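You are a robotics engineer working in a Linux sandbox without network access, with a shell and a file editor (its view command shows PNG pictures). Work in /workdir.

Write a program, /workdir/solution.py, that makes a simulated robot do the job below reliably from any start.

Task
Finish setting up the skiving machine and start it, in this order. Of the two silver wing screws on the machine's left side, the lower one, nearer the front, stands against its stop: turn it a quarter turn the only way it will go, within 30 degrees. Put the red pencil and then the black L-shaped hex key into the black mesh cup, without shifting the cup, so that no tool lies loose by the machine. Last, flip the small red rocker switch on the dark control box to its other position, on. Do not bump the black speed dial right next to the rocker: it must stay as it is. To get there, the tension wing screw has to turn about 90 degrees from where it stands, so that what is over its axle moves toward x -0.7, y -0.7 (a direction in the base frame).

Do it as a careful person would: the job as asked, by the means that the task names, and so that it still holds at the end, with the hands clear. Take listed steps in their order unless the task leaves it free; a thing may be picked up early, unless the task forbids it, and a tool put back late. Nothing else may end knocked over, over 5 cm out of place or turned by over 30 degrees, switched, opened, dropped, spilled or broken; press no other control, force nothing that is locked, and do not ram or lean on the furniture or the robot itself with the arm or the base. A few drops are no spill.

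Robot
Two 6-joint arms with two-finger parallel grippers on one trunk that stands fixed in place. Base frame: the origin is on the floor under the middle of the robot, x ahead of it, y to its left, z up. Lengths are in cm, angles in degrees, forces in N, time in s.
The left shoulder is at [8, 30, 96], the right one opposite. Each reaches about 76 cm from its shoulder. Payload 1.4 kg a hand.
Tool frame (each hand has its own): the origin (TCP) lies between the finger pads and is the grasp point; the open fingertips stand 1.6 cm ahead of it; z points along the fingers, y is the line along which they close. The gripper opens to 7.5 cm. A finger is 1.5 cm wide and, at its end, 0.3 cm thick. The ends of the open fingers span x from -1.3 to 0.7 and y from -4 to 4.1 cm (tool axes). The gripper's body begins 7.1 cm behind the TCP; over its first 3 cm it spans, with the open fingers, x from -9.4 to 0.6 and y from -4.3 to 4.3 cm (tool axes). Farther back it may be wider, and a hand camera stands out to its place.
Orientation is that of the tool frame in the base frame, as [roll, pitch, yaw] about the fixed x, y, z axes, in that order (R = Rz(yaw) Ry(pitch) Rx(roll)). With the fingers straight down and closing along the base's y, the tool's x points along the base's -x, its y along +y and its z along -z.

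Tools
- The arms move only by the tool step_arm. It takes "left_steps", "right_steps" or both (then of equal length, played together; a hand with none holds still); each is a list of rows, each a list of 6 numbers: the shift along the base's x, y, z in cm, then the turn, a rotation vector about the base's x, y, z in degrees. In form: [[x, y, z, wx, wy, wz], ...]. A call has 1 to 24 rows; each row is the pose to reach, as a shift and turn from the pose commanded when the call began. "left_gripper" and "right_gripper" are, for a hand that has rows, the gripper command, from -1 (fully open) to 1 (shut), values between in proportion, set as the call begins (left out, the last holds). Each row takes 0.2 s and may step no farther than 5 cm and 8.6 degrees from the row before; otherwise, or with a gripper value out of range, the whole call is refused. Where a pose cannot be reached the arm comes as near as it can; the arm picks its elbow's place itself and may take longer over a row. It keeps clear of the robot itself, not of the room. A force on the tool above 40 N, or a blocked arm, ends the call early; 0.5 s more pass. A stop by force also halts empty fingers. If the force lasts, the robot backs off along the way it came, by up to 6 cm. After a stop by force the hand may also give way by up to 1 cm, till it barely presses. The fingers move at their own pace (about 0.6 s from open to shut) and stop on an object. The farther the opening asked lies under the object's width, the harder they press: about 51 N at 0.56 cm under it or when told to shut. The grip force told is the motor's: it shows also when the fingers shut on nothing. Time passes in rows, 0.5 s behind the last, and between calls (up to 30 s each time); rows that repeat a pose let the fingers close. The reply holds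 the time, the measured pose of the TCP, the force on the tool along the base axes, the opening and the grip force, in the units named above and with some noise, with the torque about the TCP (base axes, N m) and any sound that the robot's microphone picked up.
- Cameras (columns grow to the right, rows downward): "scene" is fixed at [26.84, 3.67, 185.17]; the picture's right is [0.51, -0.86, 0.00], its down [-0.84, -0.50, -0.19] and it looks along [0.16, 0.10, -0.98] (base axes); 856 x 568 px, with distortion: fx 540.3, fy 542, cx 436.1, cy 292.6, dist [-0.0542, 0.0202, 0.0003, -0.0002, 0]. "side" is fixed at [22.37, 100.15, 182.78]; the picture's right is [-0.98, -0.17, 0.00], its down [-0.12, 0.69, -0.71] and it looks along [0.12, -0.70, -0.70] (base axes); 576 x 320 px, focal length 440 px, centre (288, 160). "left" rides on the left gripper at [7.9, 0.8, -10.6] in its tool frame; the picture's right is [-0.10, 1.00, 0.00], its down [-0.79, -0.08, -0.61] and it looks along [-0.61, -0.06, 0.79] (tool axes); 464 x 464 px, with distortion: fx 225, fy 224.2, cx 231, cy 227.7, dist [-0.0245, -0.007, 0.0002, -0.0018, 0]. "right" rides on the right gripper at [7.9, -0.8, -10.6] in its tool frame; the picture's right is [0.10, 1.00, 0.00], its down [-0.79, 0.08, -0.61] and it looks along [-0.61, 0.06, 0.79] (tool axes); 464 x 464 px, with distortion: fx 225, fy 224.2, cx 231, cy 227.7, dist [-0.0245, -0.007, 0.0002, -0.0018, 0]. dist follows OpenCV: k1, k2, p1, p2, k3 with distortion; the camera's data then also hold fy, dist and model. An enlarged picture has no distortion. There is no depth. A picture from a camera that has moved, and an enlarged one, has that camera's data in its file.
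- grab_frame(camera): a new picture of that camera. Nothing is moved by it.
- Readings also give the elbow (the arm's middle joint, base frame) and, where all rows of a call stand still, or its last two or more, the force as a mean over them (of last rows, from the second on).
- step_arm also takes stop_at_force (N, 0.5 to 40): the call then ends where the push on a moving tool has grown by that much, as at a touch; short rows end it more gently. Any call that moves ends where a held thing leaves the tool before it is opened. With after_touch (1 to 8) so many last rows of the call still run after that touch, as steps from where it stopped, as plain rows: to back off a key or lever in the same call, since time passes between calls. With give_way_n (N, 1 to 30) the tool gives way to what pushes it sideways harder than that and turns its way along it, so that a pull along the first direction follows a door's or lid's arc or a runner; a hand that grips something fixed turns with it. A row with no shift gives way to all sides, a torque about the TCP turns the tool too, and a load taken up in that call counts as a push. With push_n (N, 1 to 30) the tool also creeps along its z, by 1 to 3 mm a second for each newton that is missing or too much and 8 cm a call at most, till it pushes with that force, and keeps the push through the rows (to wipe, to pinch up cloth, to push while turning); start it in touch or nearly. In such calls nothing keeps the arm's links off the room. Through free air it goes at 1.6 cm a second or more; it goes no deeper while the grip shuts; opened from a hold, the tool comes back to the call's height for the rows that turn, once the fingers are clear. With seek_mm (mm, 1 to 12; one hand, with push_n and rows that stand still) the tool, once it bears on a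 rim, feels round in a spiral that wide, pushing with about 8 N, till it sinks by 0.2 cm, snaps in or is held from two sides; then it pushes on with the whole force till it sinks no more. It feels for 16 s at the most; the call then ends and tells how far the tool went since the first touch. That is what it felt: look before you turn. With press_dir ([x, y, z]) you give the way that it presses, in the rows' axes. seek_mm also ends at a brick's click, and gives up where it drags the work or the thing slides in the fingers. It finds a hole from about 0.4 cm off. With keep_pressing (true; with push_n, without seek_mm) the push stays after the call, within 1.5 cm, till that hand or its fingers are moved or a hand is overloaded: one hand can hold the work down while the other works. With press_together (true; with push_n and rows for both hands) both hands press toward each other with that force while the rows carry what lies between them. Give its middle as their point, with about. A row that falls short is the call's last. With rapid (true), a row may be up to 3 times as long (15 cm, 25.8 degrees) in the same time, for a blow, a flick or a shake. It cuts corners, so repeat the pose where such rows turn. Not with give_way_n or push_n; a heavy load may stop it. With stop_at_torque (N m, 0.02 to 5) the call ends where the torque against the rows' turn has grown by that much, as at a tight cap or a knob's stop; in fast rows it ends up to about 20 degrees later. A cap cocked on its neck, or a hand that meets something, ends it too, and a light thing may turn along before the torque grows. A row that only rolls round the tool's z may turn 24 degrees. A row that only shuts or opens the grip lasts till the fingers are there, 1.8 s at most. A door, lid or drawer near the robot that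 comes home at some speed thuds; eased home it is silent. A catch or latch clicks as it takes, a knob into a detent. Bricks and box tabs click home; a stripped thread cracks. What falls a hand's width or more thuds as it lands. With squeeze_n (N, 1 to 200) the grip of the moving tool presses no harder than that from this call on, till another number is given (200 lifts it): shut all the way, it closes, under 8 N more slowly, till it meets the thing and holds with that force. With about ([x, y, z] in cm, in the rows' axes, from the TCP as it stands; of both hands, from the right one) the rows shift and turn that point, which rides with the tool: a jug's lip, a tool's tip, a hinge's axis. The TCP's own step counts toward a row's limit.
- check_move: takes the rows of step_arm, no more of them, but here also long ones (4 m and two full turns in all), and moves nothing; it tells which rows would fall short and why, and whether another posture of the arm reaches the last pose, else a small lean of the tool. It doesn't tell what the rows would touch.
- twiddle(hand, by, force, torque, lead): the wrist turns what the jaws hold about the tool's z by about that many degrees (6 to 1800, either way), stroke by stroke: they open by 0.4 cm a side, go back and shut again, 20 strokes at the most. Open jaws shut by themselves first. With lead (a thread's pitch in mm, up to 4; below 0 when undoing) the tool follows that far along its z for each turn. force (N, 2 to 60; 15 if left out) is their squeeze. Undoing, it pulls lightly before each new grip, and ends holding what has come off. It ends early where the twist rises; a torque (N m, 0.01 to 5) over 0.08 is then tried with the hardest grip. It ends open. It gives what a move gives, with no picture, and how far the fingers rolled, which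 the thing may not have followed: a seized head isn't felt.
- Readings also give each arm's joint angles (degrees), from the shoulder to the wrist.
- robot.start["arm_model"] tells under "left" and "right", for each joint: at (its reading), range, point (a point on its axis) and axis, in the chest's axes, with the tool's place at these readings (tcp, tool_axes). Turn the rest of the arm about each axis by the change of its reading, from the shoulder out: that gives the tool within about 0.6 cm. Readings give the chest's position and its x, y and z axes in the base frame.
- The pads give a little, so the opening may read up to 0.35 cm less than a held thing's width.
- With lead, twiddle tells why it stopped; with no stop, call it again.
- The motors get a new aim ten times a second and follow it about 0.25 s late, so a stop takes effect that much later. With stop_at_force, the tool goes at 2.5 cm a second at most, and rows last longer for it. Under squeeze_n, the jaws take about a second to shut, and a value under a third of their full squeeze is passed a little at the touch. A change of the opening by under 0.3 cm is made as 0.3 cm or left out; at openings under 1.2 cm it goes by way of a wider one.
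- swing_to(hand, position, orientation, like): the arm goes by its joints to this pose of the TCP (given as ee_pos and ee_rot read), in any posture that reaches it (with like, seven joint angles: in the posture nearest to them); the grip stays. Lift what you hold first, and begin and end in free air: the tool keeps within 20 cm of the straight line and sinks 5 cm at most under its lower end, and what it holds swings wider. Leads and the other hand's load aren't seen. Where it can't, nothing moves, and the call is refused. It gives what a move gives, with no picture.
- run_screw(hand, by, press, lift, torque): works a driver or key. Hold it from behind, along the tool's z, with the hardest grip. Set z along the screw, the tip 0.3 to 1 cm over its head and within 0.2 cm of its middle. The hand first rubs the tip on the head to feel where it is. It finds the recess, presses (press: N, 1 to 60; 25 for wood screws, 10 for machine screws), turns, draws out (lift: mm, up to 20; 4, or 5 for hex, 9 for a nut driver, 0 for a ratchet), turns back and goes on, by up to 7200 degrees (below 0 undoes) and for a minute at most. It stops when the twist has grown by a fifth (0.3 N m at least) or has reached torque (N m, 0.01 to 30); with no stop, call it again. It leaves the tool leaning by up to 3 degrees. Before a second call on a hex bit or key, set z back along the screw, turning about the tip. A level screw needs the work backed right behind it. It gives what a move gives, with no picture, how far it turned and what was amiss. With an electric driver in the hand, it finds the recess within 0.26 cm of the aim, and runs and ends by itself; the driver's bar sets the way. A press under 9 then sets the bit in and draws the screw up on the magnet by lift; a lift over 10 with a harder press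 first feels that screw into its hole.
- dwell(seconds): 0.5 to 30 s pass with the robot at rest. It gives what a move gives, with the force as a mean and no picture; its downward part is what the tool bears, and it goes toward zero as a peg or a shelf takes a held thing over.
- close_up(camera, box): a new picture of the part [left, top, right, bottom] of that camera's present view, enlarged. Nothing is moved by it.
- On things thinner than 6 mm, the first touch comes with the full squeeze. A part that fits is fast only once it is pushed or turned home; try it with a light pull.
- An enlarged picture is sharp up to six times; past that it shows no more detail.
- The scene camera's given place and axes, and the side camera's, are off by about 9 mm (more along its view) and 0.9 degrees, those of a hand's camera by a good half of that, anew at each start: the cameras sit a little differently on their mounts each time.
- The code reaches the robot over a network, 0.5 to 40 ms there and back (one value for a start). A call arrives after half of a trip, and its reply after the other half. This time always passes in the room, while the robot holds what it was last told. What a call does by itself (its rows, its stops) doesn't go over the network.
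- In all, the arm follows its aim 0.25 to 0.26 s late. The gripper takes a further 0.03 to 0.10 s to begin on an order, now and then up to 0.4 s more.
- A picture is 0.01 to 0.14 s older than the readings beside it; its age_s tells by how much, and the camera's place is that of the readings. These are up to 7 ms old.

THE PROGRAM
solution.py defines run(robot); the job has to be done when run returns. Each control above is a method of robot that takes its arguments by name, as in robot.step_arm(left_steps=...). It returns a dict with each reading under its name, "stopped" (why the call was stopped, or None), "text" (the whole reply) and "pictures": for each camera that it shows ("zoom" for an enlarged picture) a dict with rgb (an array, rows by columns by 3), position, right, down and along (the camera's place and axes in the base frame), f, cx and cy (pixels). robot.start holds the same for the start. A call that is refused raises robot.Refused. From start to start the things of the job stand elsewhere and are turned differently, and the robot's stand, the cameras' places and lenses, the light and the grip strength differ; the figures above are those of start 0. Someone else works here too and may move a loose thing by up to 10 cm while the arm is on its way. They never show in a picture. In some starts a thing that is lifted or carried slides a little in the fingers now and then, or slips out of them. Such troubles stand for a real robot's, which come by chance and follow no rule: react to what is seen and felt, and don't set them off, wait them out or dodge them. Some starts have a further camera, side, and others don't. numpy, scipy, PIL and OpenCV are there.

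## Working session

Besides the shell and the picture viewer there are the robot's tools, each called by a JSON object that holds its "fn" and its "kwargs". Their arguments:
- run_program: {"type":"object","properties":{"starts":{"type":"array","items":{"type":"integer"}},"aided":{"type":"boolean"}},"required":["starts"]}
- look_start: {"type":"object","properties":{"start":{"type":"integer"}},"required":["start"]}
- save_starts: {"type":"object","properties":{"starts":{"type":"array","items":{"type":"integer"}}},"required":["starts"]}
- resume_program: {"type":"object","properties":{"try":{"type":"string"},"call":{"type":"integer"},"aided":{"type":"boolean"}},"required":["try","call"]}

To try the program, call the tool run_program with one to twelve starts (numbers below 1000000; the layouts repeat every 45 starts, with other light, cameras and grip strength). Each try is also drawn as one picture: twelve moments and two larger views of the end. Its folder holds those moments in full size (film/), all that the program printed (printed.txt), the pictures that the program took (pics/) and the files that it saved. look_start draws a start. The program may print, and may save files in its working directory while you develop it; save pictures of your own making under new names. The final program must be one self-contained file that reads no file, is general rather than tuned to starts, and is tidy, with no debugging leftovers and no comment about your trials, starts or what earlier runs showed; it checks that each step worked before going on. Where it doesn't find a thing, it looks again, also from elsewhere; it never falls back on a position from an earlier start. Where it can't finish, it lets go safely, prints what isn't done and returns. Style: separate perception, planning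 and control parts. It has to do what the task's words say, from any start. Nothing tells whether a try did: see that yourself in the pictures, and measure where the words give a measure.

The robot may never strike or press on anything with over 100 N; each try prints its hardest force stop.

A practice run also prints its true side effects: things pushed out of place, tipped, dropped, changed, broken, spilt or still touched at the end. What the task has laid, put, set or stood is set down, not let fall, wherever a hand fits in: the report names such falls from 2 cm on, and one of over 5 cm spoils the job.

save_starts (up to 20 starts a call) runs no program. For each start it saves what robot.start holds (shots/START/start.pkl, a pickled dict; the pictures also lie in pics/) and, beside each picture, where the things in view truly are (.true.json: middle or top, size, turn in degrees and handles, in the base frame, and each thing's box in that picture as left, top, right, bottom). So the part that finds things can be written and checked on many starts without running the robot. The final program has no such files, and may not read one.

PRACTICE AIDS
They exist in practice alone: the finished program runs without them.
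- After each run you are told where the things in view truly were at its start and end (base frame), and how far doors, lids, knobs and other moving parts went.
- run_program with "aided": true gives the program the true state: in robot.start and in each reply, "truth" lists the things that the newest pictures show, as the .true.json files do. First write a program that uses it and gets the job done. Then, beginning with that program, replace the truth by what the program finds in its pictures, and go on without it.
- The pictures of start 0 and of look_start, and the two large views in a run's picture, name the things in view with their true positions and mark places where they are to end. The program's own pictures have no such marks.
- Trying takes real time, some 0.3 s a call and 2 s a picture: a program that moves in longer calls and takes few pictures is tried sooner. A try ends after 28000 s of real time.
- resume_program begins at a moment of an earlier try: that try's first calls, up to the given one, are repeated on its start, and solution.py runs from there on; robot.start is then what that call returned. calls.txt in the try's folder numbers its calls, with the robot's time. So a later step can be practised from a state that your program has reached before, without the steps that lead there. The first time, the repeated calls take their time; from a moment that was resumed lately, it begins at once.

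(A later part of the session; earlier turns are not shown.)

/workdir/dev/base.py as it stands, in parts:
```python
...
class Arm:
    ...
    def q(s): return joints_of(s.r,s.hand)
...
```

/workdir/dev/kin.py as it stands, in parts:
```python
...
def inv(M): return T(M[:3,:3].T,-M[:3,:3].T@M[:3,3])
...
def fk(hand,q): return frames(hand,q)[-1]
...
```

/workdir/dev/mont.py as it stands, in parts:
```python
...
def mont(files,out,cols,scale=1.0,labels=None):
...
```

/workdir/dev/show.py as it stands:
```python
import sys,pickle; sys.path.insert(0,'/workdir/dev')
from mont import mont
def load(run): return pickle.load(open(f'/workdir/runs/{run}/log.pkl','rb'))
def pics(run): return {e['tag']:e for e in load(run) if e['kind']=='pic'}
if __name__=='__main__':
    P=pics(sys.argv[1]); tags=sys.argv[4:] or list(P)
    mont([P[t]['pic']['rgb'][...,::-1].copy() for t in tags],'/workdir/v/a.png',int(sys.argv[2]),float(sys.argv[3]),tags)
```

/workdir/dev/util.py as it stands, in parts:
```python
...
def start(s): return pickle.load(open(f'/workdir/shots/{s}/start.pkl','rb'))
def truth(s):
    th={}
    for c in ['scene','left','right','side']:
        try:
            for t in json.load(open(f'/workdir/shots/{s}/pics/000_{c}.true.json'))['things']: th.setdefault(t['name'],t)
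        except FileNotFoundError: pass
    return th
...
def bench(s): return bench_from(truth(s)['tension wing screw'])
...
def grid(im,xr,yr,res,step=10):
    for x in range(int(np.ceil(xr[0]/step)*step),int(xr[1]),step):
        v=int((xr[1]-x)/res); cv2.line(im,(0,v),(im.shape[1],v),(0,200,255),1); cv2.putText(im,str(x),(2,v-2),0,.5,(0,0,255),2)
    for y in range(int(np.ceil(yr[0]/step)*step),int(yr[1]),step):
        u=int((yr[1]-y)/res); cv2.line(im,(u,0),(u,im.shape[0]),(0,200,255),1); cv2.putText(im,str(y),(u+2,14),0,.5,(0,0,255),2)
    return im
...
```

View /workdir/start0/pics/000_scene.png

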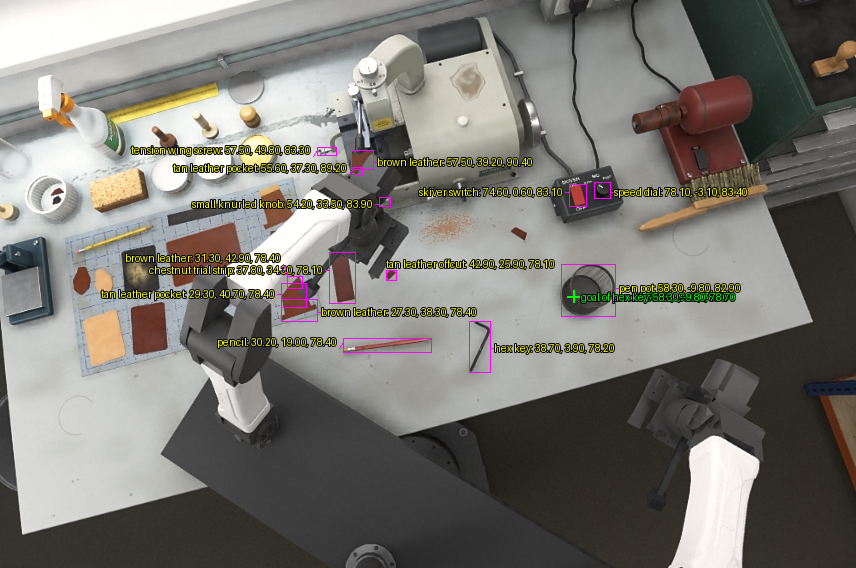

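```bash
cd /workdir; cat dev/e2.py; cat dev/lines3d.py; python3 dev/show.py 006_start0 6 0.55 w0 w1 w2 w3 w4 w5 w6 w7 w8 w9 w10 w11 w12 w13 w14 w15 w16 w17 w18 w19 w20 w21 b0 b1 b2 b3 m0 m1 m2 m3; python3 -c "
import sys; sys.path.insert(0,'dev')
from util import *
print(list(pics('006_start0')))
"
```

```text
def main(robot):
    B=bench_truth(robot.start['truth'])
    c=app(inv(B),[t for t in robot.start['truth'] if t['name']=='pen pot'][0]['centre']); extra=[[c[0]-5,c[0]+5,c[1]-5,c[1]+5,78,89]]
    rng=np.random.default_rng(1)
    L=Arm(robot,'left'); L.line_to(T(p=(-3,3,6))@L.cmd)
    for name,X,rad,N,Ds in (('w',(-3,-3,84),11,22,(20,32)),('m',(0,-20,88),28,8,(35,55)),('b',(-22,-50,83),9,6,(20,35))):
        X=app(B,X); C=[]
        while len(C)<400:
            M=view_pose(X,rng.uniform(*Ds),rng.uniform(-100,60),rng.uniform(5,90),rng.uniform(-115,115))
            q=ik('left',M,4)
            if q is not None and q[2]>20 and clearance('left',q,B,extra)>2.5: C.append(M)
        D=np.array([app(M,(7.9,.8,-10.6))-X for M in C]); D/=np.linalg.norm(D,axis=1)[:,None]
        S=[0]
        while len(S)<N: S.append(int(np.argmin((D@D[S].T).max(1))))
        for k,i in enumerate(S):
            if safe_move(L,C[i],B,extra) is None: continue
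            p=keep(robot.grab_frame(camera='left'),f'{name}{k}f',L)
            zoom_at(robot,'left',p,X,rad,f'{name}{k}',L)
            if name=='w': zoom_at(robot,'left',p,app(B,(0,-1,84)),4.5,f'{name}{k}z',L)
    sc=robot.start['pictures']['scene']
    for k,(X,r) in enumerate((((0,-20,88),22),((-4,-5,86),10),((-22,-50,83),6))):
        zoom_at(robot,'scene',sc,app(B,X),r,f'sc{k}')
        zoom_at(robot,'side',robot.start['pictures']['side'],app(B,X),r,f'sd{k}')
from sfm import *
def segs(p,minlen=12):
    g=cv2.cvtColor(p['rgb'],cv2.COLOR_RGB2GRAY).astype(np.float32); g=cv2.GaussianBlur(g,(0,0),.8)
    g=np.uint8(np.clip((np.log(g+12)-np.log(12))/np.log(267/12)*330-60,0,255))
    L=cv2.createLineSegmentDetector(cv2.LSD_REFINE_STD,.8,.6,1.2).detect(g)[0][:,0]+.125
    L=L[np.hypot(L[:,0]-L[:,2],L[:,1]-L[:,3])>minlen]
    return norm_pts(p,L.reshape(-1,2)).reshape(-1,2,2)
def prep(p,C):
    s=segs(p); d=np.concatenate([s,np.ones((len(s),2,1))],2)@C[:3,:3].T; d/=np.linalg.norm(d,axis=2,keepdims=True)
    n=np.cross(d[:,0],d[:,1]); n/=np.linalg.norm(n,axis=1,keepdims=True)
    return dict(d=d,n=n,c=C[:3,3],f=p['f'],C=C)
def support(V,A,B,tol):
    out=[]
    u=(B-A)/np.linalg.norm(B-A)
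    for j,v in enumerate(V):
        a=A-v['c'];b=B-v['c'];n=np.cross(a,b);n/=np.linalg.norm(n);r=np.linalg.norm((a+b)/2)
        e=np.abs(v['d']@n).max(1)*r
        for k in np.where((e<tol+1.0*r/v['f'])&(np.abs(v['n']@n)>.997))[0]:
            ts=[np.linalg.lstsq(np.c_[u,-d],-a,rcond=None)[0] for d in v['d'][k]]
            if min(ts[0][1],ts[1][1])<3: continue
            t0,t1=sorted((ts[0][0],ts[1][0]));Ln=np.linalg.norm(B-A)
            if min(t1,Ln)-max(t0,0)>.4*min(Ln,t1-t0): out.append((j,k,t0,t1,np.sign(v['n'][k]@n)))
    return out
def refine(V,A,B,S):
    N=np.array([V[j]['n'][k] for j,k,*_ in S]);c=np.array([V[j]['c'] for j,*_ in S]);u=(B-A)/np.linalg.norm(B-A)
    w=np.array([min(V[j]['f']/np.linalg.norm(A-V[j]['c']),30) for j,*_ in S])/20
    t=np.array([s[2:4] for s in S])/np.linalg.norm(B-A);x=np.r_[A,B]
    for it in range(4):
        M=np.vstack([np.c_[N*(1-t[:,i:i+1]),N*t[:,i:i+1]] for i in(0,1)]);b=np.tile((N*c).sum(1),2);W=np.tile(w,2)
        W=W/np.sqrt(1+((M@x-b)*W/.04)**2)
        R=np.array([np.r_[u,0,0,0],np.r_[0,0,0,u]])
        x=np.linalg.lstsq(np.vstack([M*W[:,None],R*10,np.eye(6)*.02]),np.r_[b*W,R@x*10,x*.02],rcond=None)[0]
    return x[:3],x[3:],np.linalg.svd(N*w[:,None])[1][1]
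def build(views,lo,hi,minsup=5):
    V=[prep(p,C) for p,C in views]; H=[]
    for i,v in enumerate(V):
        for k,(d,n) in enumerate(zip(v['d'],v['n'])):
            hy=[]
            for j,w in enumerate(V):
                if np.linalg.norm(w['c']-v['c'])<2: continue
                t=(w['n']@(w['c']-v['c']))[:,None]/(w['n']@d.T+1e-12)
                P=v['c']+t[:,:,None]*d
                ok=(t>5).all(1)&(P>lo).all((1,2))&(P<hi).all((1,2))&(np.abs(w['n']@n)<.99)
                if not ok.any(): continue
                e=P[ok]-w['c'];e/=np.linalg.norm(e,axis=2,keepdims=True);D=w['d'][ok];ax=D[:,1]-D[:,0];ln=(ax*ax).sum(1)
                s=np.sort(np.einsum('nij,nj->ni',e-D[:,:1],ax)/ln[:,None],1)
                good=((np.minimum(s[:,1],1)-np.maximum(s[:,0],0))>.45*np.maximum(1,s[:,1]-s[:,0]))&((e[:,0]*D[:,0]).sum(1)>0)
                hy+=[(j,*x) for x in t[ok][good]]
            if len(hy)<minsup-1: continue
            hy=np.array(hy);near=np.abs(hy[:,None,1:]-hy[None,:,1:]).max(2)<.012*hy[:,1:2]
            sc=[len({tuple(V[int(j)]['c']) for j in hy[m,0]}) for m in near];b=int(np.argmax(sc))
            if sc[b]>=minsup-2: t=np.median(hy[near[b],1:],0);H.append((sc[b],i,k,v['c']+t[0]*d[0],v['c']+t[1]*d[1]))
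    H.sort(key=lambda h:-h[0]*np.linalg.norm(h[3]-h[4])**.5);used=set();out=[]
    for sc,i,k,A,B in H:
        if (i,k) in used: continue
        for tol in(.08,.04,.03):
            S=[s for s in support(V,A,B,tol) if s[:2] not in used]
            if len(S)<3: break
            A,B,cond=refine(V,A,B,S);u=(B-A)/np.linalg.norm(B-A)
            A,B=A+u*np.percentile([s[2] for s in S],35),A+u*np.percentile([s[3] for s in S],65)
        nv=len({tuple(V[s[0]]['c']) for s in S})
        if nv<minsup or cond<.25: continue
        used|={s[:2] for s in S};out.append(dict(A=A,B=B,nv=nv,pol=np.mean([s[4] for s in S]),views=sorted({s[0] for s in S})))
    return out
def draw(p,C,L,scale=2,label=True,gain=1.4):
    im=cv2.resize((255*(p['rgb'][...,::-1]/255.)**(1/gain)).astype(np.uint8),None,fx=scale,fy=scale,interpolation=cv2.INTER_CUBIC)
    for i,l in L:
        Y=app(inv(C),[l['A'],l['B']])
        if (Y[:,2]<2).any() or np.abs(Y[:,:2]/Y[:,2:]).max()>1.6: continue
        uv=(project(p,[l['A'],l['B']],C)+.5)*scale-.5
        cv2.line(im,*[tuple(np.int32(x*16)) for x in uv],(0,255,0),1,cv2.LINE_AA,4)
        if label: cv2.putText(im,str(i),tuple(np.int32(uv.mean(0))),0,.36,(0,0,255),1)
    return im
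if __name__=='__main__':
    S=pickle.load(open('sfm2.pkl','rb'));C=S['C'];P=pics('006_start0')
    tags=[t for t in P if t[-1]!='f']
    L=build([(P[t]['pic'],C[t]) for t in tags],(-30,-60,77.5),(25,10,112))
    for l in L: l['views']=[tags[i] for i in l['views']]
    pickle.dump(L,open('lines0.pkl','wb'));print(len(L))
    mont([draw(P[t]['pic'],C[t],[(i,l) for i,l in enumerate(L) if t in l['views']],1.9,False) for t in('w6','w15','w18','m0')],'/workdir/v/a.png',2)
['w0f', 'w0', 'w0z', 'w1f', 'w1', 'w1z', 'w2f', 'w2', 'w2z', 'w3f', 'w3', 'w3z', 'w4f', 'w4', 'w4z', 'w5f', 'w5', 'w5z', 'w6f', 'w6', 'w6z', 'w7f', 'w7', 'w7z', 'w8f', 'w8', 'w8z', 'w9f', 'w9', 'w9z', 'w10f', 'w10', 'w10z', 'w11f', 'w11', 'w11z', 'w12f', 'w12', 'w12z', 'w13f', 'w13', 'w13z', 'w14f', 'w14', 'w14z', 'w15f', 'w15', 'w15z', 'w16f', 'w16', 'w16z', 'w17f', 'w17', 'w17z', 'w18f', 'w18', 'w18z', 'w19f', 'w19', 'w19z', 'w20f', 'w20', 'w20z', 'w21f', 'w21', 'w21z', 'm0f', 'm0', 'm1f', 'm1', 'm2f', 'm2', 'm3f', 'm3', 'm4f', 'm4', 'm5f', 'm5', 'm6f', 'm6', 'm7f', 'm7', 'b0f', 'b0', 'b1f', 'b1', 'b2f', 'b2', 'b3f', 'b3', 'b4f', 'b4', 'b5f', 'b5', 'sc0', 'sd0', 'sc1', 'sd1', 'sc2', 'sd2']
```

View /workdir/v/a.png

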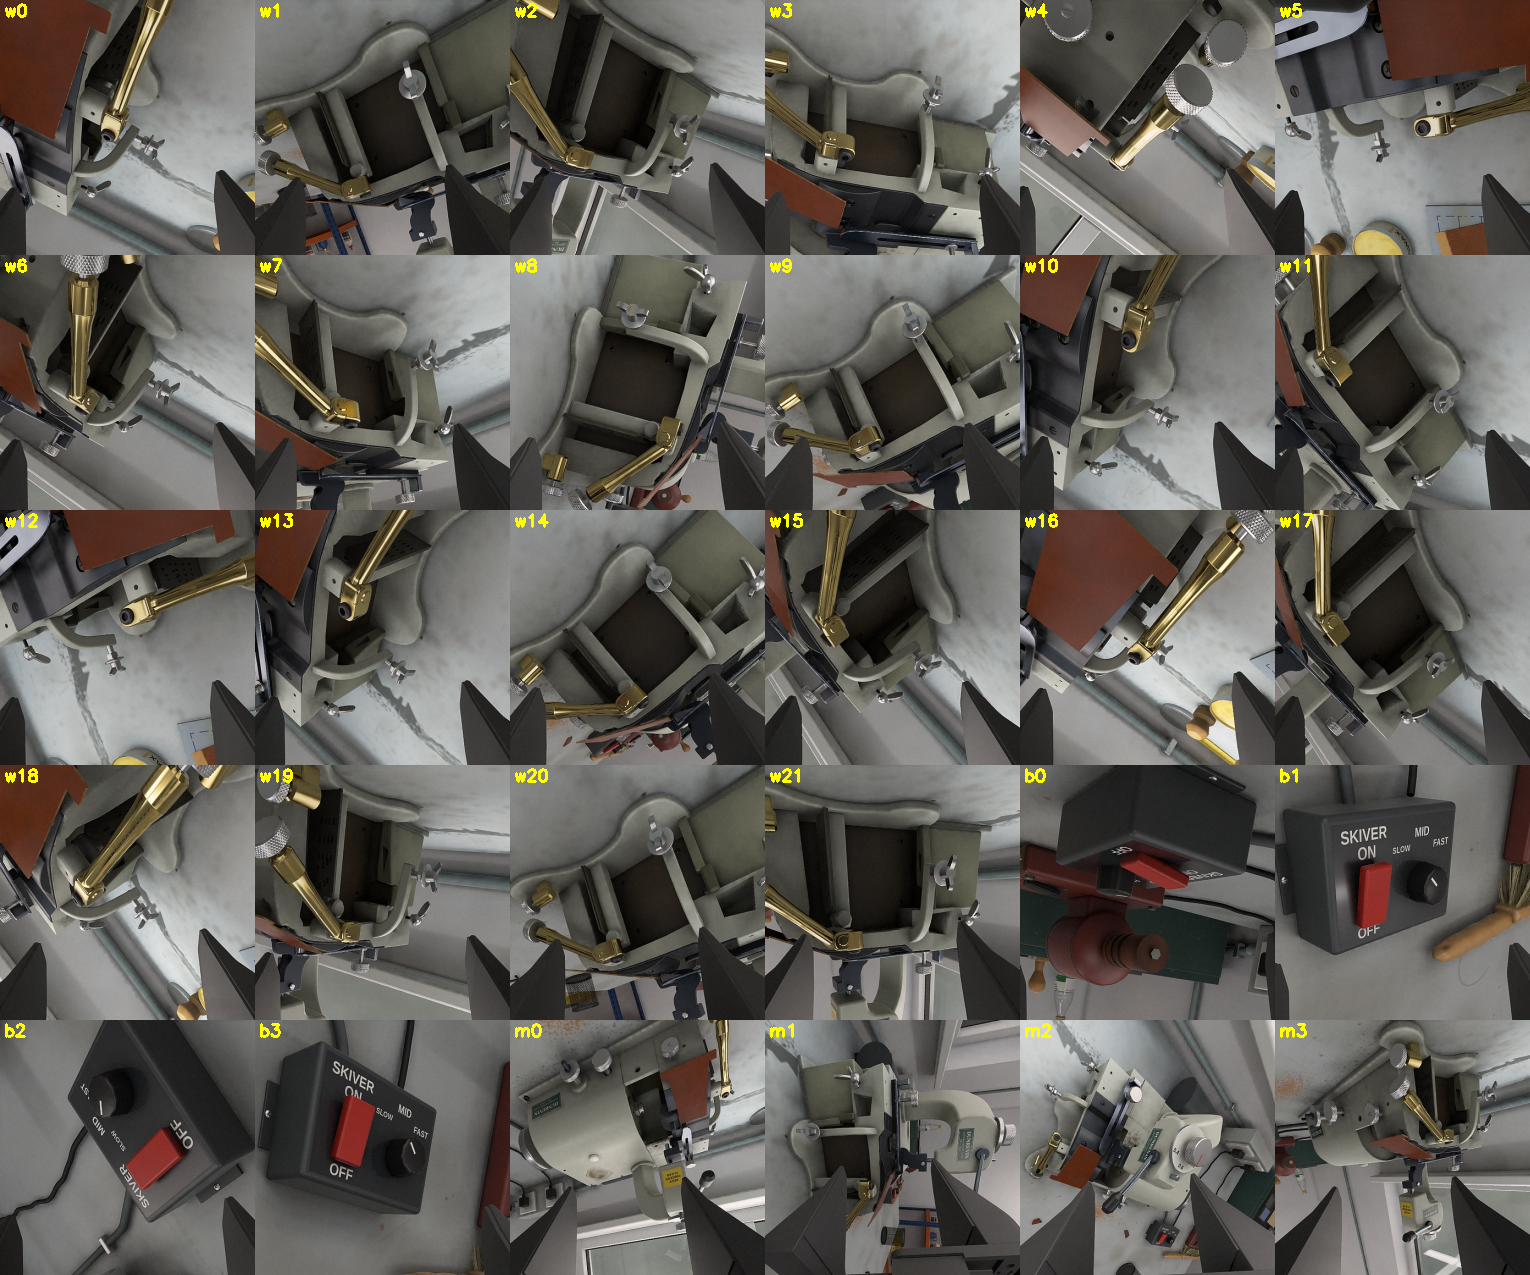

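```bash
cd /workdir; python3 -c "
import sys; sys.path.insert(0,'dev')
from util import *
for r in ('005_start4','007_start4'):
    P=pics(r);print(r,[(t,round(P[t]['pic']['f'])) for t in P])
P=pics('005_start4')
ims=[]
for t in ('h0','h1'):
    p=P[t]['pic']; ims.append((255*(p['rgb'][...,::-1]/255.)**(1/1.8)).astype(np.uint8)); print({k:v for k,v in p.items() if k!='rgb'})
mont(ims,'v/a.png',2,1.6)
"; cat dev/mont.py; cat dev/e3.py; cat shots/0/pics/000_left.true.json | head -c 1500
```

```text
005_start4 [('h0', 225), ('g0', 1435), ('t0', 3290), ('g1', 1428), ('t1', 3269), ('h1', 225), ('g2', 1467), ('t2', 3316), ('g3', 1467), ('t3', 3336), ('g4', 1366), ('t4', 3212), ('g5', 1362), ('t5', 3183)]
007_start4 [('y-1', 1281), ('y1', 1281), ('x-1', 1282), ('x1', 1282), ('xm-1', 1099), ('xm1', 1099)]
{'position': array([ 28.2 ,  38.64, 106.06]), 'right': array([0.1 , 1.  , 0.01]), 'down': array([ 0.8 , -0.08,  0.6 ]), 'along': array([ 0.6 , -0.05, -0.8 ]), 'f': 225.0, 'cx': 231.0, 'cy': 227.7, 'fy': 224.2, 'dist': array([-0.02, -0.01,  0.  , -0.  ,  0.  ]), 'model': 'radial', 'age_s': 0.025}
{'position': array([ 28.1 ,  38.69, 106.27]), 'right': array([0.1, 1. , 0. ]), 'down': array([ 0.79, -0.08,  0.6 ]), 'along': array([ 0.6 , -0.06, -0.8 ]), 'f': 225.0, 'cx': 231.0, 'cy': 227.7, 'fy': 224.2, 'dist': array([-0.02, -0.01,  0.  , -0.  ,  0.  ]), 'model': 'radial', 'age_s': 0.037}
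import sys,cv2,numpy as np
def mont(files,out,cols,scale=1.0,labels=None):
    ims=[cv2.imread(f) if isinstance(f,str) else f for f in files]
    ims=[cv2.resize(i,None,fx=scale,fy=scale,interpolation=cv2.INTER_AREA if scale<1 else cv2.INTER_CUBIC) for i in ims]
    h=max(i.shape[0] for i in ims);w=max(i.shape[1] for i in ims)
    rows=(len(ims)+cols-1)//cols
    M=np.zeros((rows*h,cols*w,3),np.uint8)
    for k,i in enumerate(ims):
        r,c=divmod(k,cols);M[r*h:r*h+i.shape[0],c*w:c*w+i.shape[1]]=i
        if labels: cv2.putText(M,str(labels[k]),(c*w+4,r*h+16),0,0.55,(0,255,255),2)
    cv2.imwrite(out,M)
if __name__=='__main__':
    mont(sys.argv[4:],sys.argv[1],int(sys.argv[2]),float(sys.argv[3]),[f.split('/')[-1][:-4] for f in sys.argv[4:]])
def main(robot):
    B=bench_truth(robot.start['truth'])
    L=Arm(robot,'left'); sc=robot.start['pictures']['scene']; rng=np.random.default_rng(0)
    L.line_to(T(p=(0,0,5))@L.cmd)
    for name,ax,sg in (('y',1,1),('x',0,1),('xm',0,-1)):
        best=None
        for i in range(3000):
            P=np.array([45,20,100])+rng.uniform(-8,8,3); d=sc['position']-P; d/=np.linalg.norm(d)
            z=np.cross(d,rng.normal(size=3)); z/=np.linalg.norm(z)
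            R=np.c_[sg*d,np.cross(z,sg*d),z] if ax==0 else np.c_[np.cross(d,z),d,z]
            M=T(R,P-R@np.array([-2,0,-6])); q=ik('left',M,5)
            if q is not None and q[2]>20 and clearance('left',q,B)>3: best=M;break
        if best is None: print('none',name); continue
        safe_move(L,best,B)
        for g in (-1,1):
            L.grip(g); zoom_at(robot,'scene',sc,app(L.pose,(-1,0,-9)),16,f'{name}{g}',L)
    safe_move(L,T(tool_R(0,90,0),(38,28,82)),B,margin=0); L.grip(1)
    def pr(t): print(t,np.round(L.cmd[:3,3],2),L.r['left_ee_pos'],L.r['left_force'],L.r.get('left_mean force'),L.r['stopped'])
    pr('above')
    for k in range(9):
        L.line_to(T(p=(0,0,-.7))@L.cmd); L.play([L.cmd]*3); pr(k)
    L.line_to(T(p=(0,0,7))@L.cmd); pr('up')
    L.line_to(T(p=(0,0,-6))@L.cmd,step=.5,stop_at_force=5); pr('touch'); print(L.r['text'][-420:])
    L.play([L.cmd]*2); pr('hold')
    L.line_to(T(p=(0,0,5))@L.cmd); pr('up')
{"time_s": 0.0, "things": [{"name": "tension wing screw", "centre": [57.5, 49.8, 83.3], "handles": [[56.7, 50.6, 83.3]], "moves": "turns", "axis": [0.71, -0.71, 0.0], "pivot": [57.2, 50.1, 83.3], "now": -180.0, "shut_open": [-180.0, 180.0], "box": [411, 270, 426, 288]}, {"name": "pencil", "centre": [30.2, 19.0, 78.4], "size": [17.2, 0.8, 0.8], "yaw": -52.0, "tilt": 0, "foot_top_z": [78.0, 78.8], "box": [18, -27, 94, 129]}, {"name": "pen pot", "centre": [58.3, -9.8, 82.9], "size": [8.0, 8.0, 9.8], "yaw": 157.0, "tilt": 0, "foot_top_z": [78.0, 87.8], "box": [-31, 278, 28, 373]}, {"name": "hex key", "centre": [38.7, 3.9, 78.2], "size": [9.5, 3.6, 0.5], "yaw": 4.0, "tilt": 0, "foot_top_z": [78.0, 78.5], "handles": [[37.8, 2.3, 78.2]], "box": [-32, 181, 19, 211]}, {"name": "skiver switch", "centre": [74.6, 0.6, 83.1], "handles": [[75.4, 1.5, 83.7]],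 "moves": "turns", "axis": [0.71, -0.71, 0.0], "pivot": [74.6, 0.6, 82.9], "now": 9.0, "shut_open": [9.0, -9.0], "box": [82, 362, 94, 370]}, {"name": "speed dial", "centre": [78.1, -3.1, 83.4], "handles": [[78.1, -3.1, 83.5]], "moves": "turns", "axis": [0.0, 0.0, -1.0], "pivot": [78.1, -3.1, 83.5], "now": -45.0, "shut_open": [-45.0, 45.0], "box": [76, 367, 95, 382]}, {"name": "chestnut trial strip", "centre": [37.8, 34.3, 78.1], "size": [3.6, 11.0, 0.1], "yaw": -49.0, "tilt": 0, "foot_top_z": [78.0, 78.1], "box": [213, 44, 327, 168]}, {"name": "tan leather offcut", "centre": [42.9, 25.9, 78.1], "size": [2.3, 1.3, 0.2], "yaw": -15.0, "ti
```

View /workdir/v/a.png

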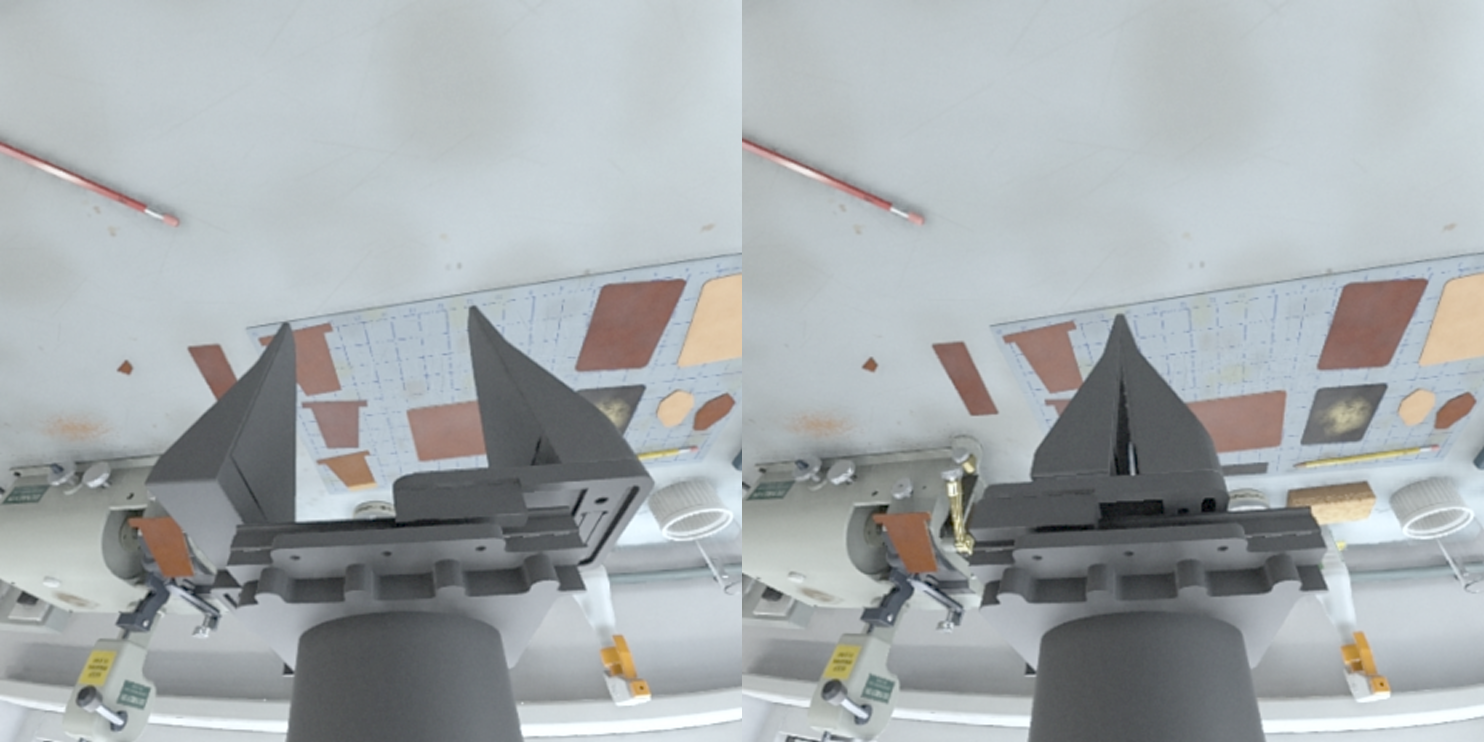

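```bash
cd /workdir; ls runs/007_start4 runs/007_start4/pics; head -c 900 runs/007_start4/calls.txt; echo; cat runs/006_start0/pics/$(ls runs/006_start0/pics | grep json | grep -v true | sed -n 12p); du -sh runs; df -h . | tail -1; python3 -c "
import sys; sys.path.insert(0,'dev')
from util import *
L=load('007_start4')
print([e for e in L if e['kind']=='move'][-3]['r']['text'])
r=start(0); print(list(r)); print(r['text'][:300])
import collections
print(collections.Counter((round(np.degrees(np.arctan2(bench(s)[1,0],bench(s)[0,0]))),*np.round(bench(s)[:2,3])) for s in range(40) if s!=12))
for s in range(40):
    if s==12: continue
    B=bench(s);t=truth(s)
    print(s,round(np.degrees(np.arctan2(B[1,0],B[0,0]))),B[:2,3],*[(n[:3],t[n]['centre'][:2],t[n]['yaw']) for n in ('pencil','hex key','pen pot') if n in t])
"
```

```text
runs/007_start4:
calls.txt
film
film.png
log.pkl
pics
printed.txt
solution.py

runs/007_start4/pics:
000_left.json
000_left.png
000_right.json
000_right.png
000_scene.json
000_scene.png
000_side.json
000_side.png
004_zoom.json
004_zoom.png
007_zoom.json
007_zoom.png
011_zoom.json
011_zoom.png
013_zoom.json
013_zoom.png
018_zoom.json
018_zoom.png
021_zoom.json
021_zoom.png
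1 1.1 s step_arm
2 3.5 s step_arm
3 4.8 s step_arm
4 4.8 s close_up
5 6.5 s step_arm
6 6.5 s close_up
7 10.0 s step_arm
8 11.8 s step_arm
9 11.8 s close_up
10 13.5 s step_arm
11 13.5 s close_up
12 18.8 s step_arm
13 20.6 s step_arm
14 22.2 s step_arm
15 22.3 s close_up
16 24.0 s step_arm
17 24.0 s close_up
18 29.1 s step_arm
19 30.4 s step_arm
20 31.1 s step_arm
21 32.2 s step_arm
22 33.0 s step_arm
23 34.1 s step_arm
24 34.8 s step_arm
25 35.9 s step_arm
26 36.6 s step_arm
27 37.7 s step_arm
28 38.4 s step_arm
29 39.5 s step_arm
30 40.2 s step_arm
31 41.3 s step_arm
32 42.1 s step_arm
33 43.2 s step_arm
34 43.9 s step_arm
35 45.0 s step_arm
36 45.7 s step_arm
37 46.8 s step_arm
38 48.1 s step_arm
39 50.6 s step_arm
40 51.5 s step_arm
41 52.6 s step_arm

{"position": [30.97, 48.3, 83.51], "right": [0.1215, 0.9265, -0.3562], "down": [-0.2802, 0.3763, 0.8831], "along": [0.9522, -0.0075, 0.3053], "f": 514.9, "cx": 215.3, "cy": 398.3, "age_s": 0.063}180M	runs
/dev/vda        252G  1.8G   80G   3% /
t: 50.6
left_ee_pos: [38.07, 27.97, 79.58]
left_ee_rot: [179.8, 0.2, -179.9]
left_force: [-2.6, 0.2, 0.0]
left_wrist_torque: [0.04, -0.02, 0.05]
left_grip_width: 0.0
left_grip_force: 36.4
left_joint angles: [3.2, 32.0, 0.0, 107.6, 40.3, 90.2, 3.4]
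left_elbow: [22.0, 29.09, 118.4]
right_ee_pos: [39.73, -30.12, 88.33]
right_ee_rot: [-179.6, 0.2, -179.7]
right_force: [-0.4, -0.5, -0.4]
right_wrist_torque: [0.0, 0.01, 0.02]
right_grip_width: 7.5
right_grip_force: 0.0
right_joint angles: [0.0, 26.7, 0.0, 93.6, 59.5, 90.4, -0.3]
right_elbow: [19.92, -30.0, 119.6]
left joints allow a turn about the tool's z of: [120.0, -120.0]
chest position: [-0.0, 0.01, 95.99]
chest axes: [[1.0, 0.0, 0.0], [0.0, 1.0, 0.0], [0.0, 0.0, 1.0]]
stopped in row 10 (left hand): the force on the tool changed by as much as was asked; the commanded pose now lies on the row's line, as far along as the tool got
['stopped', 'text', 't', 'left_ee_pos', 'left_ee_rot', 'left_force', 'left_wrist_torque', 'left_grip_width', 'left_grip_force', 'left_joint angles', 'left_elbow', 'right_ee_pos', 'right_ee_rot', 'right_force', 'right_wrist_torque', 'right_grip_width', 'right_grip_force', 'right_joint angles', 'right_elbow', 'chest position', 'chest axes', 'pictures', 'arm_model']
t: 0.0
left_ee_pos: [39.69, 29.97, 89.39]
left_ee_rot: [179.5, 0.0, 179.4]
left_force: [-0.6, -0.2, 0.3]
left_wrist_torque: [-0.01, -0.02, -0.05]
left_grip_width: 7.5
left_grip_force: 0.1
left_joint angles: [0.3, 26.2, 0.0, 92.0, 61.9, 90.5, -0.2]
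left_elbow: [19.71, 29.89, 119.7]
right_ee_pos: [40.
Counter({(0, np.float64(76.0), np.float64(15.0)): 17, (0, np.float64(76.0), np.float64(10.0)): 6, (45, np.float64(57.0), np.float64(50.0)): 5, (45, np.float64(57.0), np.float64(57.0)): 3, (45, np.float64(50.0), np.float64(64.0)): 3, (45, np.float64(47.0), np.float64(61.0)): 2, (45, np.float64(43.0), np.float64(64.0)): 1, (45, np.float64(47.0), np.float64(68.0)): 1, (45, np.float64(43.0), np.float64(71.0)): 1})
0 45 [57.2 50.1] ('pen', [30.2, 19.0], -52.0) ('hex', [38.7, 3.9], 4.0) ('pen', [58.3, -9.8], 157.0)
1 0 [75.9 15. ] ('pen', [26.2, 15.5], -24.0) ('hex', [20.3, 0.9], -101.0) ('pen', [33.7, -24.2], -158.0)
2 45 [57.2 50.1] ('pen', [33.2, 12.4], 62.0) ('hex', [40.7, -4.4], -157.0) ('pen', [57.6, -7.0], -134.0)
3 0 [75.9 15. ] ('pen', [36.5, 12.6], 80.0) ('hex', [25.2, -13.9], 94.0) ('pen', [46.4, -26.7], -143.0)
4 0 [75.9 15. ] ('pen', [28.5, 15.3], -128.0) ('hex', [21.9, -0.6], 14.0) ('pen', [32.0, -12.1], -1.0)
5 45 [57.2 57.2] ('pen', [22.3, 21.8], -151.0) ('hex', [32.0, 5.3], -141.0) ('pen', [48.5, -0.4], 120.0)
6 0 [75.9 15. ] ('pen', [34.1, 13.8], 8.0) ('hex', [26.3, -7.3], 3.0) ('pen', [41.9, -7.5], -8.0)
7 0 [75.9 15. ] ('pen', [31.5, 16.7], -84.0) ('hex', [22.3, 0.2], 20.0) ('pen', [33.5, -10.0], -37.0)
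8 0 [75.9 10. ] ('pen', [44.4, -12.9], -19.0) ('hex', [22.4, -19.7], -44.0) ('pen', [44.4, -35.7], 41.0)
9 0 [75.9 15. ] ('pen', [31.7, 13.0], -48.0) ('hex', [21.6, -3.8], -90.0) ('pen', [34.2, -27.9], -61.0)
10 0 [75.9 15. ] ('pen', [31.1, 8.9], -93.0) ('hex', [21.7, -0.3], 39.0) ('pen', [33.6, -22.8], -65.0)
11 45 [43.1 64.3] ('pen', [23.8, 26.9], 39.0) ('hex', [26.5, 16.3], 173.0) ('pen', [46.0, -3.5], -43.0)
13 0 [75.9 10. ] ('pen', [33.0, 19.1], 129.0) ('hex', [24.3, -1.7], -155.0) ('pen', [48.6, -10.9], 47.0)
14 45 [50.1 64.3] ('pen', [24.5, 24.0], 36.0) ('hex', [25.4, 11.1], -97.0) ('pen', [52.9, 4.1], 146.0)
15 0 [75.9 10. ] ('pen', [35.7, -4.6], -113.0) ('hex', [20.7, -10.5], -76.0) ('pen', [43.6, -18.4], -90.0)
16 45 [57.2 50.1] ('pen', [26.0, 14.6], 70.0) ('hex', [40.9, -6.7], -29.0) ('pen', [49.4, -0.9], -104.0)
17 45 [46.6 67.8] ('pen', [22.8, 32.2], 160.0) ('hex', [29.5, 13.1], -145.0) ('pen', [48.8, 3.0], 133.0)
18 45 [57.2 50.1] ('pen', [31.5, 12.5], 131.0) ('hex', [27.6, 5.4], -102.0) ('pen', [49.0, -12.2], -177.0)
19 0 [75.9 10. ] ('pen', [29.1, 6.0], 93.0) ('hex', [21.4, -10.8], 40.0) ('pen', [30.6, -22.3], -29.0)
20 0 [75.9 15. ] ('pen', [42.1, 8.0], -83.0) ('hex', [23.1, -10.2], 83.0) ('pen', [45.3, -17.1], -121.0)
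21 45 [46.6 60.7] ('pen', [29.1, 32.5], 104.0) ('hex', [27.5, 14.4], 132.0) ('pen', [41.8, 1.9], -2.0)
22 45 [43.1 71.3] ('pen', [22.9, 39.3], -22.0) ('hex', [20.2, 23.4], 50.0) ('pen', [50.4, 26.5], 153.0)
23 0 [75.9 10. ] ('pen', [39.7, -5.8], 38.0) ('hex', [19.8, -12.4], -91.0) ('pen', [35.1, -19.9], -60.0)
24 0 [75.9 15. ] ('pen', [45.5, -7.6], -97.0) ('hex', [30.1, -11.9], -169.0) ('pen', [43.0, -26.8], -110.0)
25 45 [57.2 50.1] ('pen', [41.6, 10.6], 72.0) ('hex', [34.0, -2.1], -125.0) ('pen', [48.0, -16.5], -121.0)
26 0 [75.9 15. ] ('pen', [29.4, 11.9], -128.0) ('hex', [24.6, -14.7], -166.0) ('pen', [37.5, -8.7], 93.0)
27 0 [75.9 15. ] ('pen', [37.1, 3.9], 15.0) ('hex', [26.9, -5.7], 74.0) ('pen', [42.4, -8.2], 117.0)
28 0 [75.9 15. ] ('pen', [48.1, 3.8], -107.0) ('hex', [32.3, -7.6], 92.0) ('pen', [48.1, -24.0], 16.0)
29 0 [75.9 15. ] ('pen', [45.5, 2.0], -140.0) ('hex', [33.2, -2.5], 112.0) ('pen', [32.9, -22.1], -100.0)
30 45 [50.1 64.3] ('pen', [36.7, 26.9], 52.0) ('hex', [33.6, 10.1], -51.0) ('pen', [52.5, 15.2], 136.0)
31 45 [50.1 64.3] ('pen', [21.8, 30.0], 141.0) ('hex', [20.9, 19.2], 112.0) ('pen', [53.8, 11.7], 33.0)
32 45 [57.2 57.2] ('pen', [25.9, 26.2], 117.0) ('hex', [26.6, 10.5], -3.0) ('pen', [45.0, 12.6], -173.0)
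33 45 [46.6 60.7] ('pen', [42.1, 27.4], 121.0) ('hex', [35.6, 11.9], -80.0) ('pen', [59.8, 2.5], 18.0)
34 0 [75.9 15. ] ('pen', [35.3, 5.2], -25.0) ('hex', [26.4, -5.0], -85.0) ('pen', [31.8, -22.0], 80.0)
35 0 [75.9 15. ] ('pen', [31.7, 21.8], -38.0) ('hex', [25.3, -2.5], -42.0) ('pen', [34.7, -17.0], -148.0)
36 0 [75.9 15. ] ('pen', [35.0, 10.8], 121.0) ('hex', [24.5, 3.8], -75.0) ('pen', [42.3, -17.8], -100.0)
37 45 [57.2 57.2] ('pen', [32.5, 18.2], -149.0) ('hex', [40.7, -4.2], -173.0) ('pen', [53.0, 17.0], -115.0)
38 0 [75.9 15. ] ('pen', [33.8, 13.9], -144.0) ('hex', [21.2, 1.5], -90.0) ('pen', [36.1, -8.0], 119.0)
39 0 [75.9 10. ] ('pen', [34.0, 9.5], -18.0) ('hex', [19.4, -8.0], 69.0) ('pen', [35.3, -20.7], -84.0)
```

```bash
mkdir -p /workdir/src && cd /workdir/src && cat > a_geometry.py <<'EOF'
"""Finishes setting up the skiving machine and starts it.

The left hand turns the tension wing screw, the pencil and the hex key are put
into the mesh cup, and the rocker is pressed to ON. Everything is found with
the hand cameras, and looked at again from close by before it is touched.

Lengths are in cm and angles in degrees. A pose is a 4 x 4 matrix, and most
functions also take stacks of poses.
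"""
import itertools
from collections import namedtuple

import cv2
import numpy as np
from scipy.spatial.transform import Rotation


class Failure(Exception):
    """A step of the job cannot be completed."""


# =============================================================================
# Geometry and kinematics
# =============================================================================

X, Y, Z = np.eye(3)
RANDOM = np.random.default_rng(0)


def shift(offset):
    offset = np.asarray(offset, float)
    pose = np.tile(np.eye(4), offset.shape[:-1] + (1, 1))
    pose[..., :3, 3] = offset
    return pose


def turn(axis, angle=1.0):
    """The rotation by the rotation vector axis * angle."""
    vector = np.asarray(axis, float) * np.asarray(angle, float)[..., None]
    pose = shift(np.zeros_like(vector))
    matrices = Rotation.from_rotvec(vector.reshape(-1, 3), degrees=True).as_matrix()
    pose[..., :3, :3] = matrices.reshape(vector.shape[:-1] + (3, 3))
    return pose


def rotation_vector(pose):
    return Rotation.from_matrix(pose[..., :3, :3]).as_rotvec(degrees=True)


def inverse(pose):
    return np.linalg.inv(pose)


def origin(pose):
    return pose[..., :3, 3]


def transform(pose, points):
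    """Points given in the frame of a pose (or of each of a stack), in the parent frame."""
    points = np.asarray(points, float)
    if points.ndim == 1:
        return pose[..., :3, :3] @ points + origin(pose)
    return points @ np.swapaxes(pose[..., :3, :3], -1, -2) + pose[..., None, :3, 3]


def length(vectors):
    return np.linalg.norm(vectors, axis=-1)


def unit(vectors):
    return vectors / np.maximum(length(vectors), 1e-9)[..., None]


def heading(vector):
    return np.degrees(np.arctan2(vector[..., 1], vector[..., 0]))


def combinations(*values):
    """One array per argument; together they run through all combinations."""
    return [grid.ravel() for grid in np.meshgrid(*values, indexing="ij")]


def attitude(azimuth, dip, roll):
    """The fingers point along azimuth, dip below level; at roll 0 the camera hangs underneath."""
    return turn(Z, azimuth) @ turn(Y, 90 + np.asarray(dip)) @ turn(Z, roll)


def between(start, end, fractions):
    """Poses on the straight way from start to end."""
    fractions = np.asarray(fractions, float)
    poses = turn(rotation_vector(end @ inverse(start)), fractions) @ start
    poses[..., :3, 3] = origin(start) + fractions[..., None] * (origin(end) - origin(start))
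    return poses


class Kinematics:
    """One arm: base yaw, shoulder, elbow, wrist pitch, wrist yaw and wrist roll."""

    SHOULDER_OFFSET, UPPER_ARM, FOREARM, FOREARM_BEND, WRIST = 2.0, 26.4, 25.22, 13.76, 7.4
    TOOL = np.array([4.4, 0.0, 16.63])
    LOWEST = np.array([-148, -88, 22, -88, 2, -118])
    HIGHEST = np.array([173, 118, 175, 88, 178, 118])

    def __init__(self, hand):
        self.side = 1 if hand == "left" else -1
        self.base = np.array([6.0, 30.0 * self.side, 96.0])
        self.camera = np.array([7.9, 0.8 * self.side, -10.6])

    def links(self, joints):
        """The poses of the upper arm, the forearm, the wrist and the tool."""
        yaw, shoulder, elbow, pitch, sideways, roll = np.moveaxis(np.asarray(joints, float), -1, 0)
        upper = (shift(self.base) @ turn(Z, -self.side * yaw)
                 @ shift(self.SHOULDER_OFFSET * X) @ turn(Y, shoulder))
        fore = upper @ shift(self.UPPER_ARM * Z) @ turn(Y, elbow)
        wrist = fore @ shift(transform(turn(Y, -self.FOREARM_BEND), self.FOREARM * Z)) @ turn(Y, pitch)
        tool = (wrist @ shift(self.WRIST * Z) @ turn(X, -self.side * (sideways - 90))
                @ turn(Z, -self.side * roll) @ shift(self.TOOL))
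        return upper, fore, wrist, tool

    def tool(self, joints):
        return self.links(joints)[-1]

    def joints(self, poses):
        """The joint angles for tool poses; a pose out of reach gives an elbow below its limit."""
        centre = transform(poses, -self.TOOL) - self.base
        yaw = heading(centre)
        local = turn(Z, -yaw) @ poses
        sideways = np.degrees(np.arcsin(np.clip(local[..., 1, 2], -1, 1)))
        total = np.arctan2(local[..., 0, 2], local[..., 2, 2]) % (2 * np.pi)
        roll = heading((turn(X, sideways) @ turn(Y, -np.degrees(total)) @ local)[..., 0])
        out = length(centre[..., :2]) - self.SHOULDER_OFFSET - self.WRIST * np.sin(total)
        up = centre[..., 2] - self.WRIST * np.cos(total)
        first, second = self.UPPER_ARM, self.FOREARM
        bend = np.arccos(np.clip((out**2 + up**2 - first**2 - second**2) / (2 * first * second), -1, 1))
        lean = np.arctan2(out, up) - np.arctan2(second * np.sin(bend), first + second * np.cos(bend))
        shoulder, elbow = np.degrees(lean), np.degrees(bend) + self.FOREARM_BEND
        return np.stack([-self.side * yaw, shoulder, elbow, np.degrees(total) - shoulder - elbow,
                         90 + self.side * sideways, -self.side * roll], axis=-1)

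    def slack(self, joints):
        """How far the joint nearest to a limit is from it."""
        return np.minimum(joints - self.LOWEST, self.HIGHEST - joints).min(axis=-1)

    def hand_balls(self, opening):
        """Balls (x, y, z, radius) that cover the gripper and its camera, in the tool frame."""
        finger = [(0.35, 0.15, 1.3, 0.35), (-0.3, 0.15, 1.3, 0.35), (0.2, 0.25, 0.2, 0.5), (-1.3, 0.25, 0.2, 0.5)]
        finger += [(x, 0.35, -1.4, 0.7) for x in (0.0, -1.4, -2.8)]
        finger += [(x, 0.7, -3.3, 1.0) for x in (-0.2, -2.3, -4.4)]
        finger += [(x, 1.1, -5.8, 1.45) for x in (-0.5, -3.1, -5.7, -8.3)]
        balls = [(x, side * (opening / 2 + y), z, r) for x, y, z, r in finger for side in (1, -1)]
        balls += [(x, y, -7.8, 1.2) for x in (-0.2, -3.0, -5.8, -8.6) for y in (-3.5, 0.0, 3.5)]
        balls += [(-4.4, 0.0, z, 3.2) for z in (-10.6, -13.6, -16.6)] + [(-8.2, 0.0, -9.6, 1.8)]
        balls += [(x, 0.1 * x * self.side, -12.1, r) for x, r in ((0.5, 1.0), (3.0, 1.0), (5.5, 1.0), (8.9, 1.9))]
        return np.array(balls)

    def balls(self, joints, hand_balls):
        """The centres and radii of balls that cover the forearm, the wrist and the hand."""
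        _, fore, wrist, tool = self.links(joints)
        on_fore = np.array([(-6.0, 0.0, z, 4.0) for z in (3, 8, 13, 18, 22)])
        on_wrist = np.array([(0, 0, 0, 4.0), (-4, 0, 3, 3.5), (-4, 0, 7.4, 3.7), (-7.5, 0, 7.4, 3.7)])
        parts = ((fore, on_fore), (wrist, on_wrist), (tool, hand_balls))
        centres = np.concatenate([transform(pose, part[:, :3]) for pose, part in parts], axis=-2)
        return centres, np.concatenate([part[:, 3] for _, part in parts])
EOF
cat > /workdir/dev/tk.py <<'EOF'
import sys,time; sys.path.insert(0,'/workdir/dev'); sys.path.insert(0,'/workdir/src')
import kin, numpy as np
from a_geometry import *
for h in ('left','right'):
    K=Kinematics(h); q=np.random.default_rng(0).uniform([-60,-20,25,-80,10,-110],[60,80,130,80,170,110],(5000,6))
    t=time.time(); M=K.tool(q); t1=time.time(); q2=K.joints(M); t2=time.time()
    print(np.abs(M[7]-kin.fk(h,q[7])).max(), np.mean(np.abs(q-q2).max(1)<1e-6), t1-t,t2-t1, K.joints(M[3])-q[3], K.balls(q[:4],K.hand_balls(3))[0].shape)
EOF
python3 /workdir/dev/tk.py
```

```text
8.881784197001252e-15 0.9592 0.011690139770507812 0.005335569381713867 [ 0.00000000e+00  1.42108547e-14 -3.55271368e-14  3.60000000e+02
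  0.00000000e+00  2.13162821e-14] (4, 57, 3)
8.881784197001252e-15 0.9592 0.008166074752807617 0.0046770572662353516 [ 0.00000000e+00  1.42108547e-14 -3.55271368e-14  3.60000000e+02
  0.00000000e+00  2.13162821e-14] (4, 57, 3)
```

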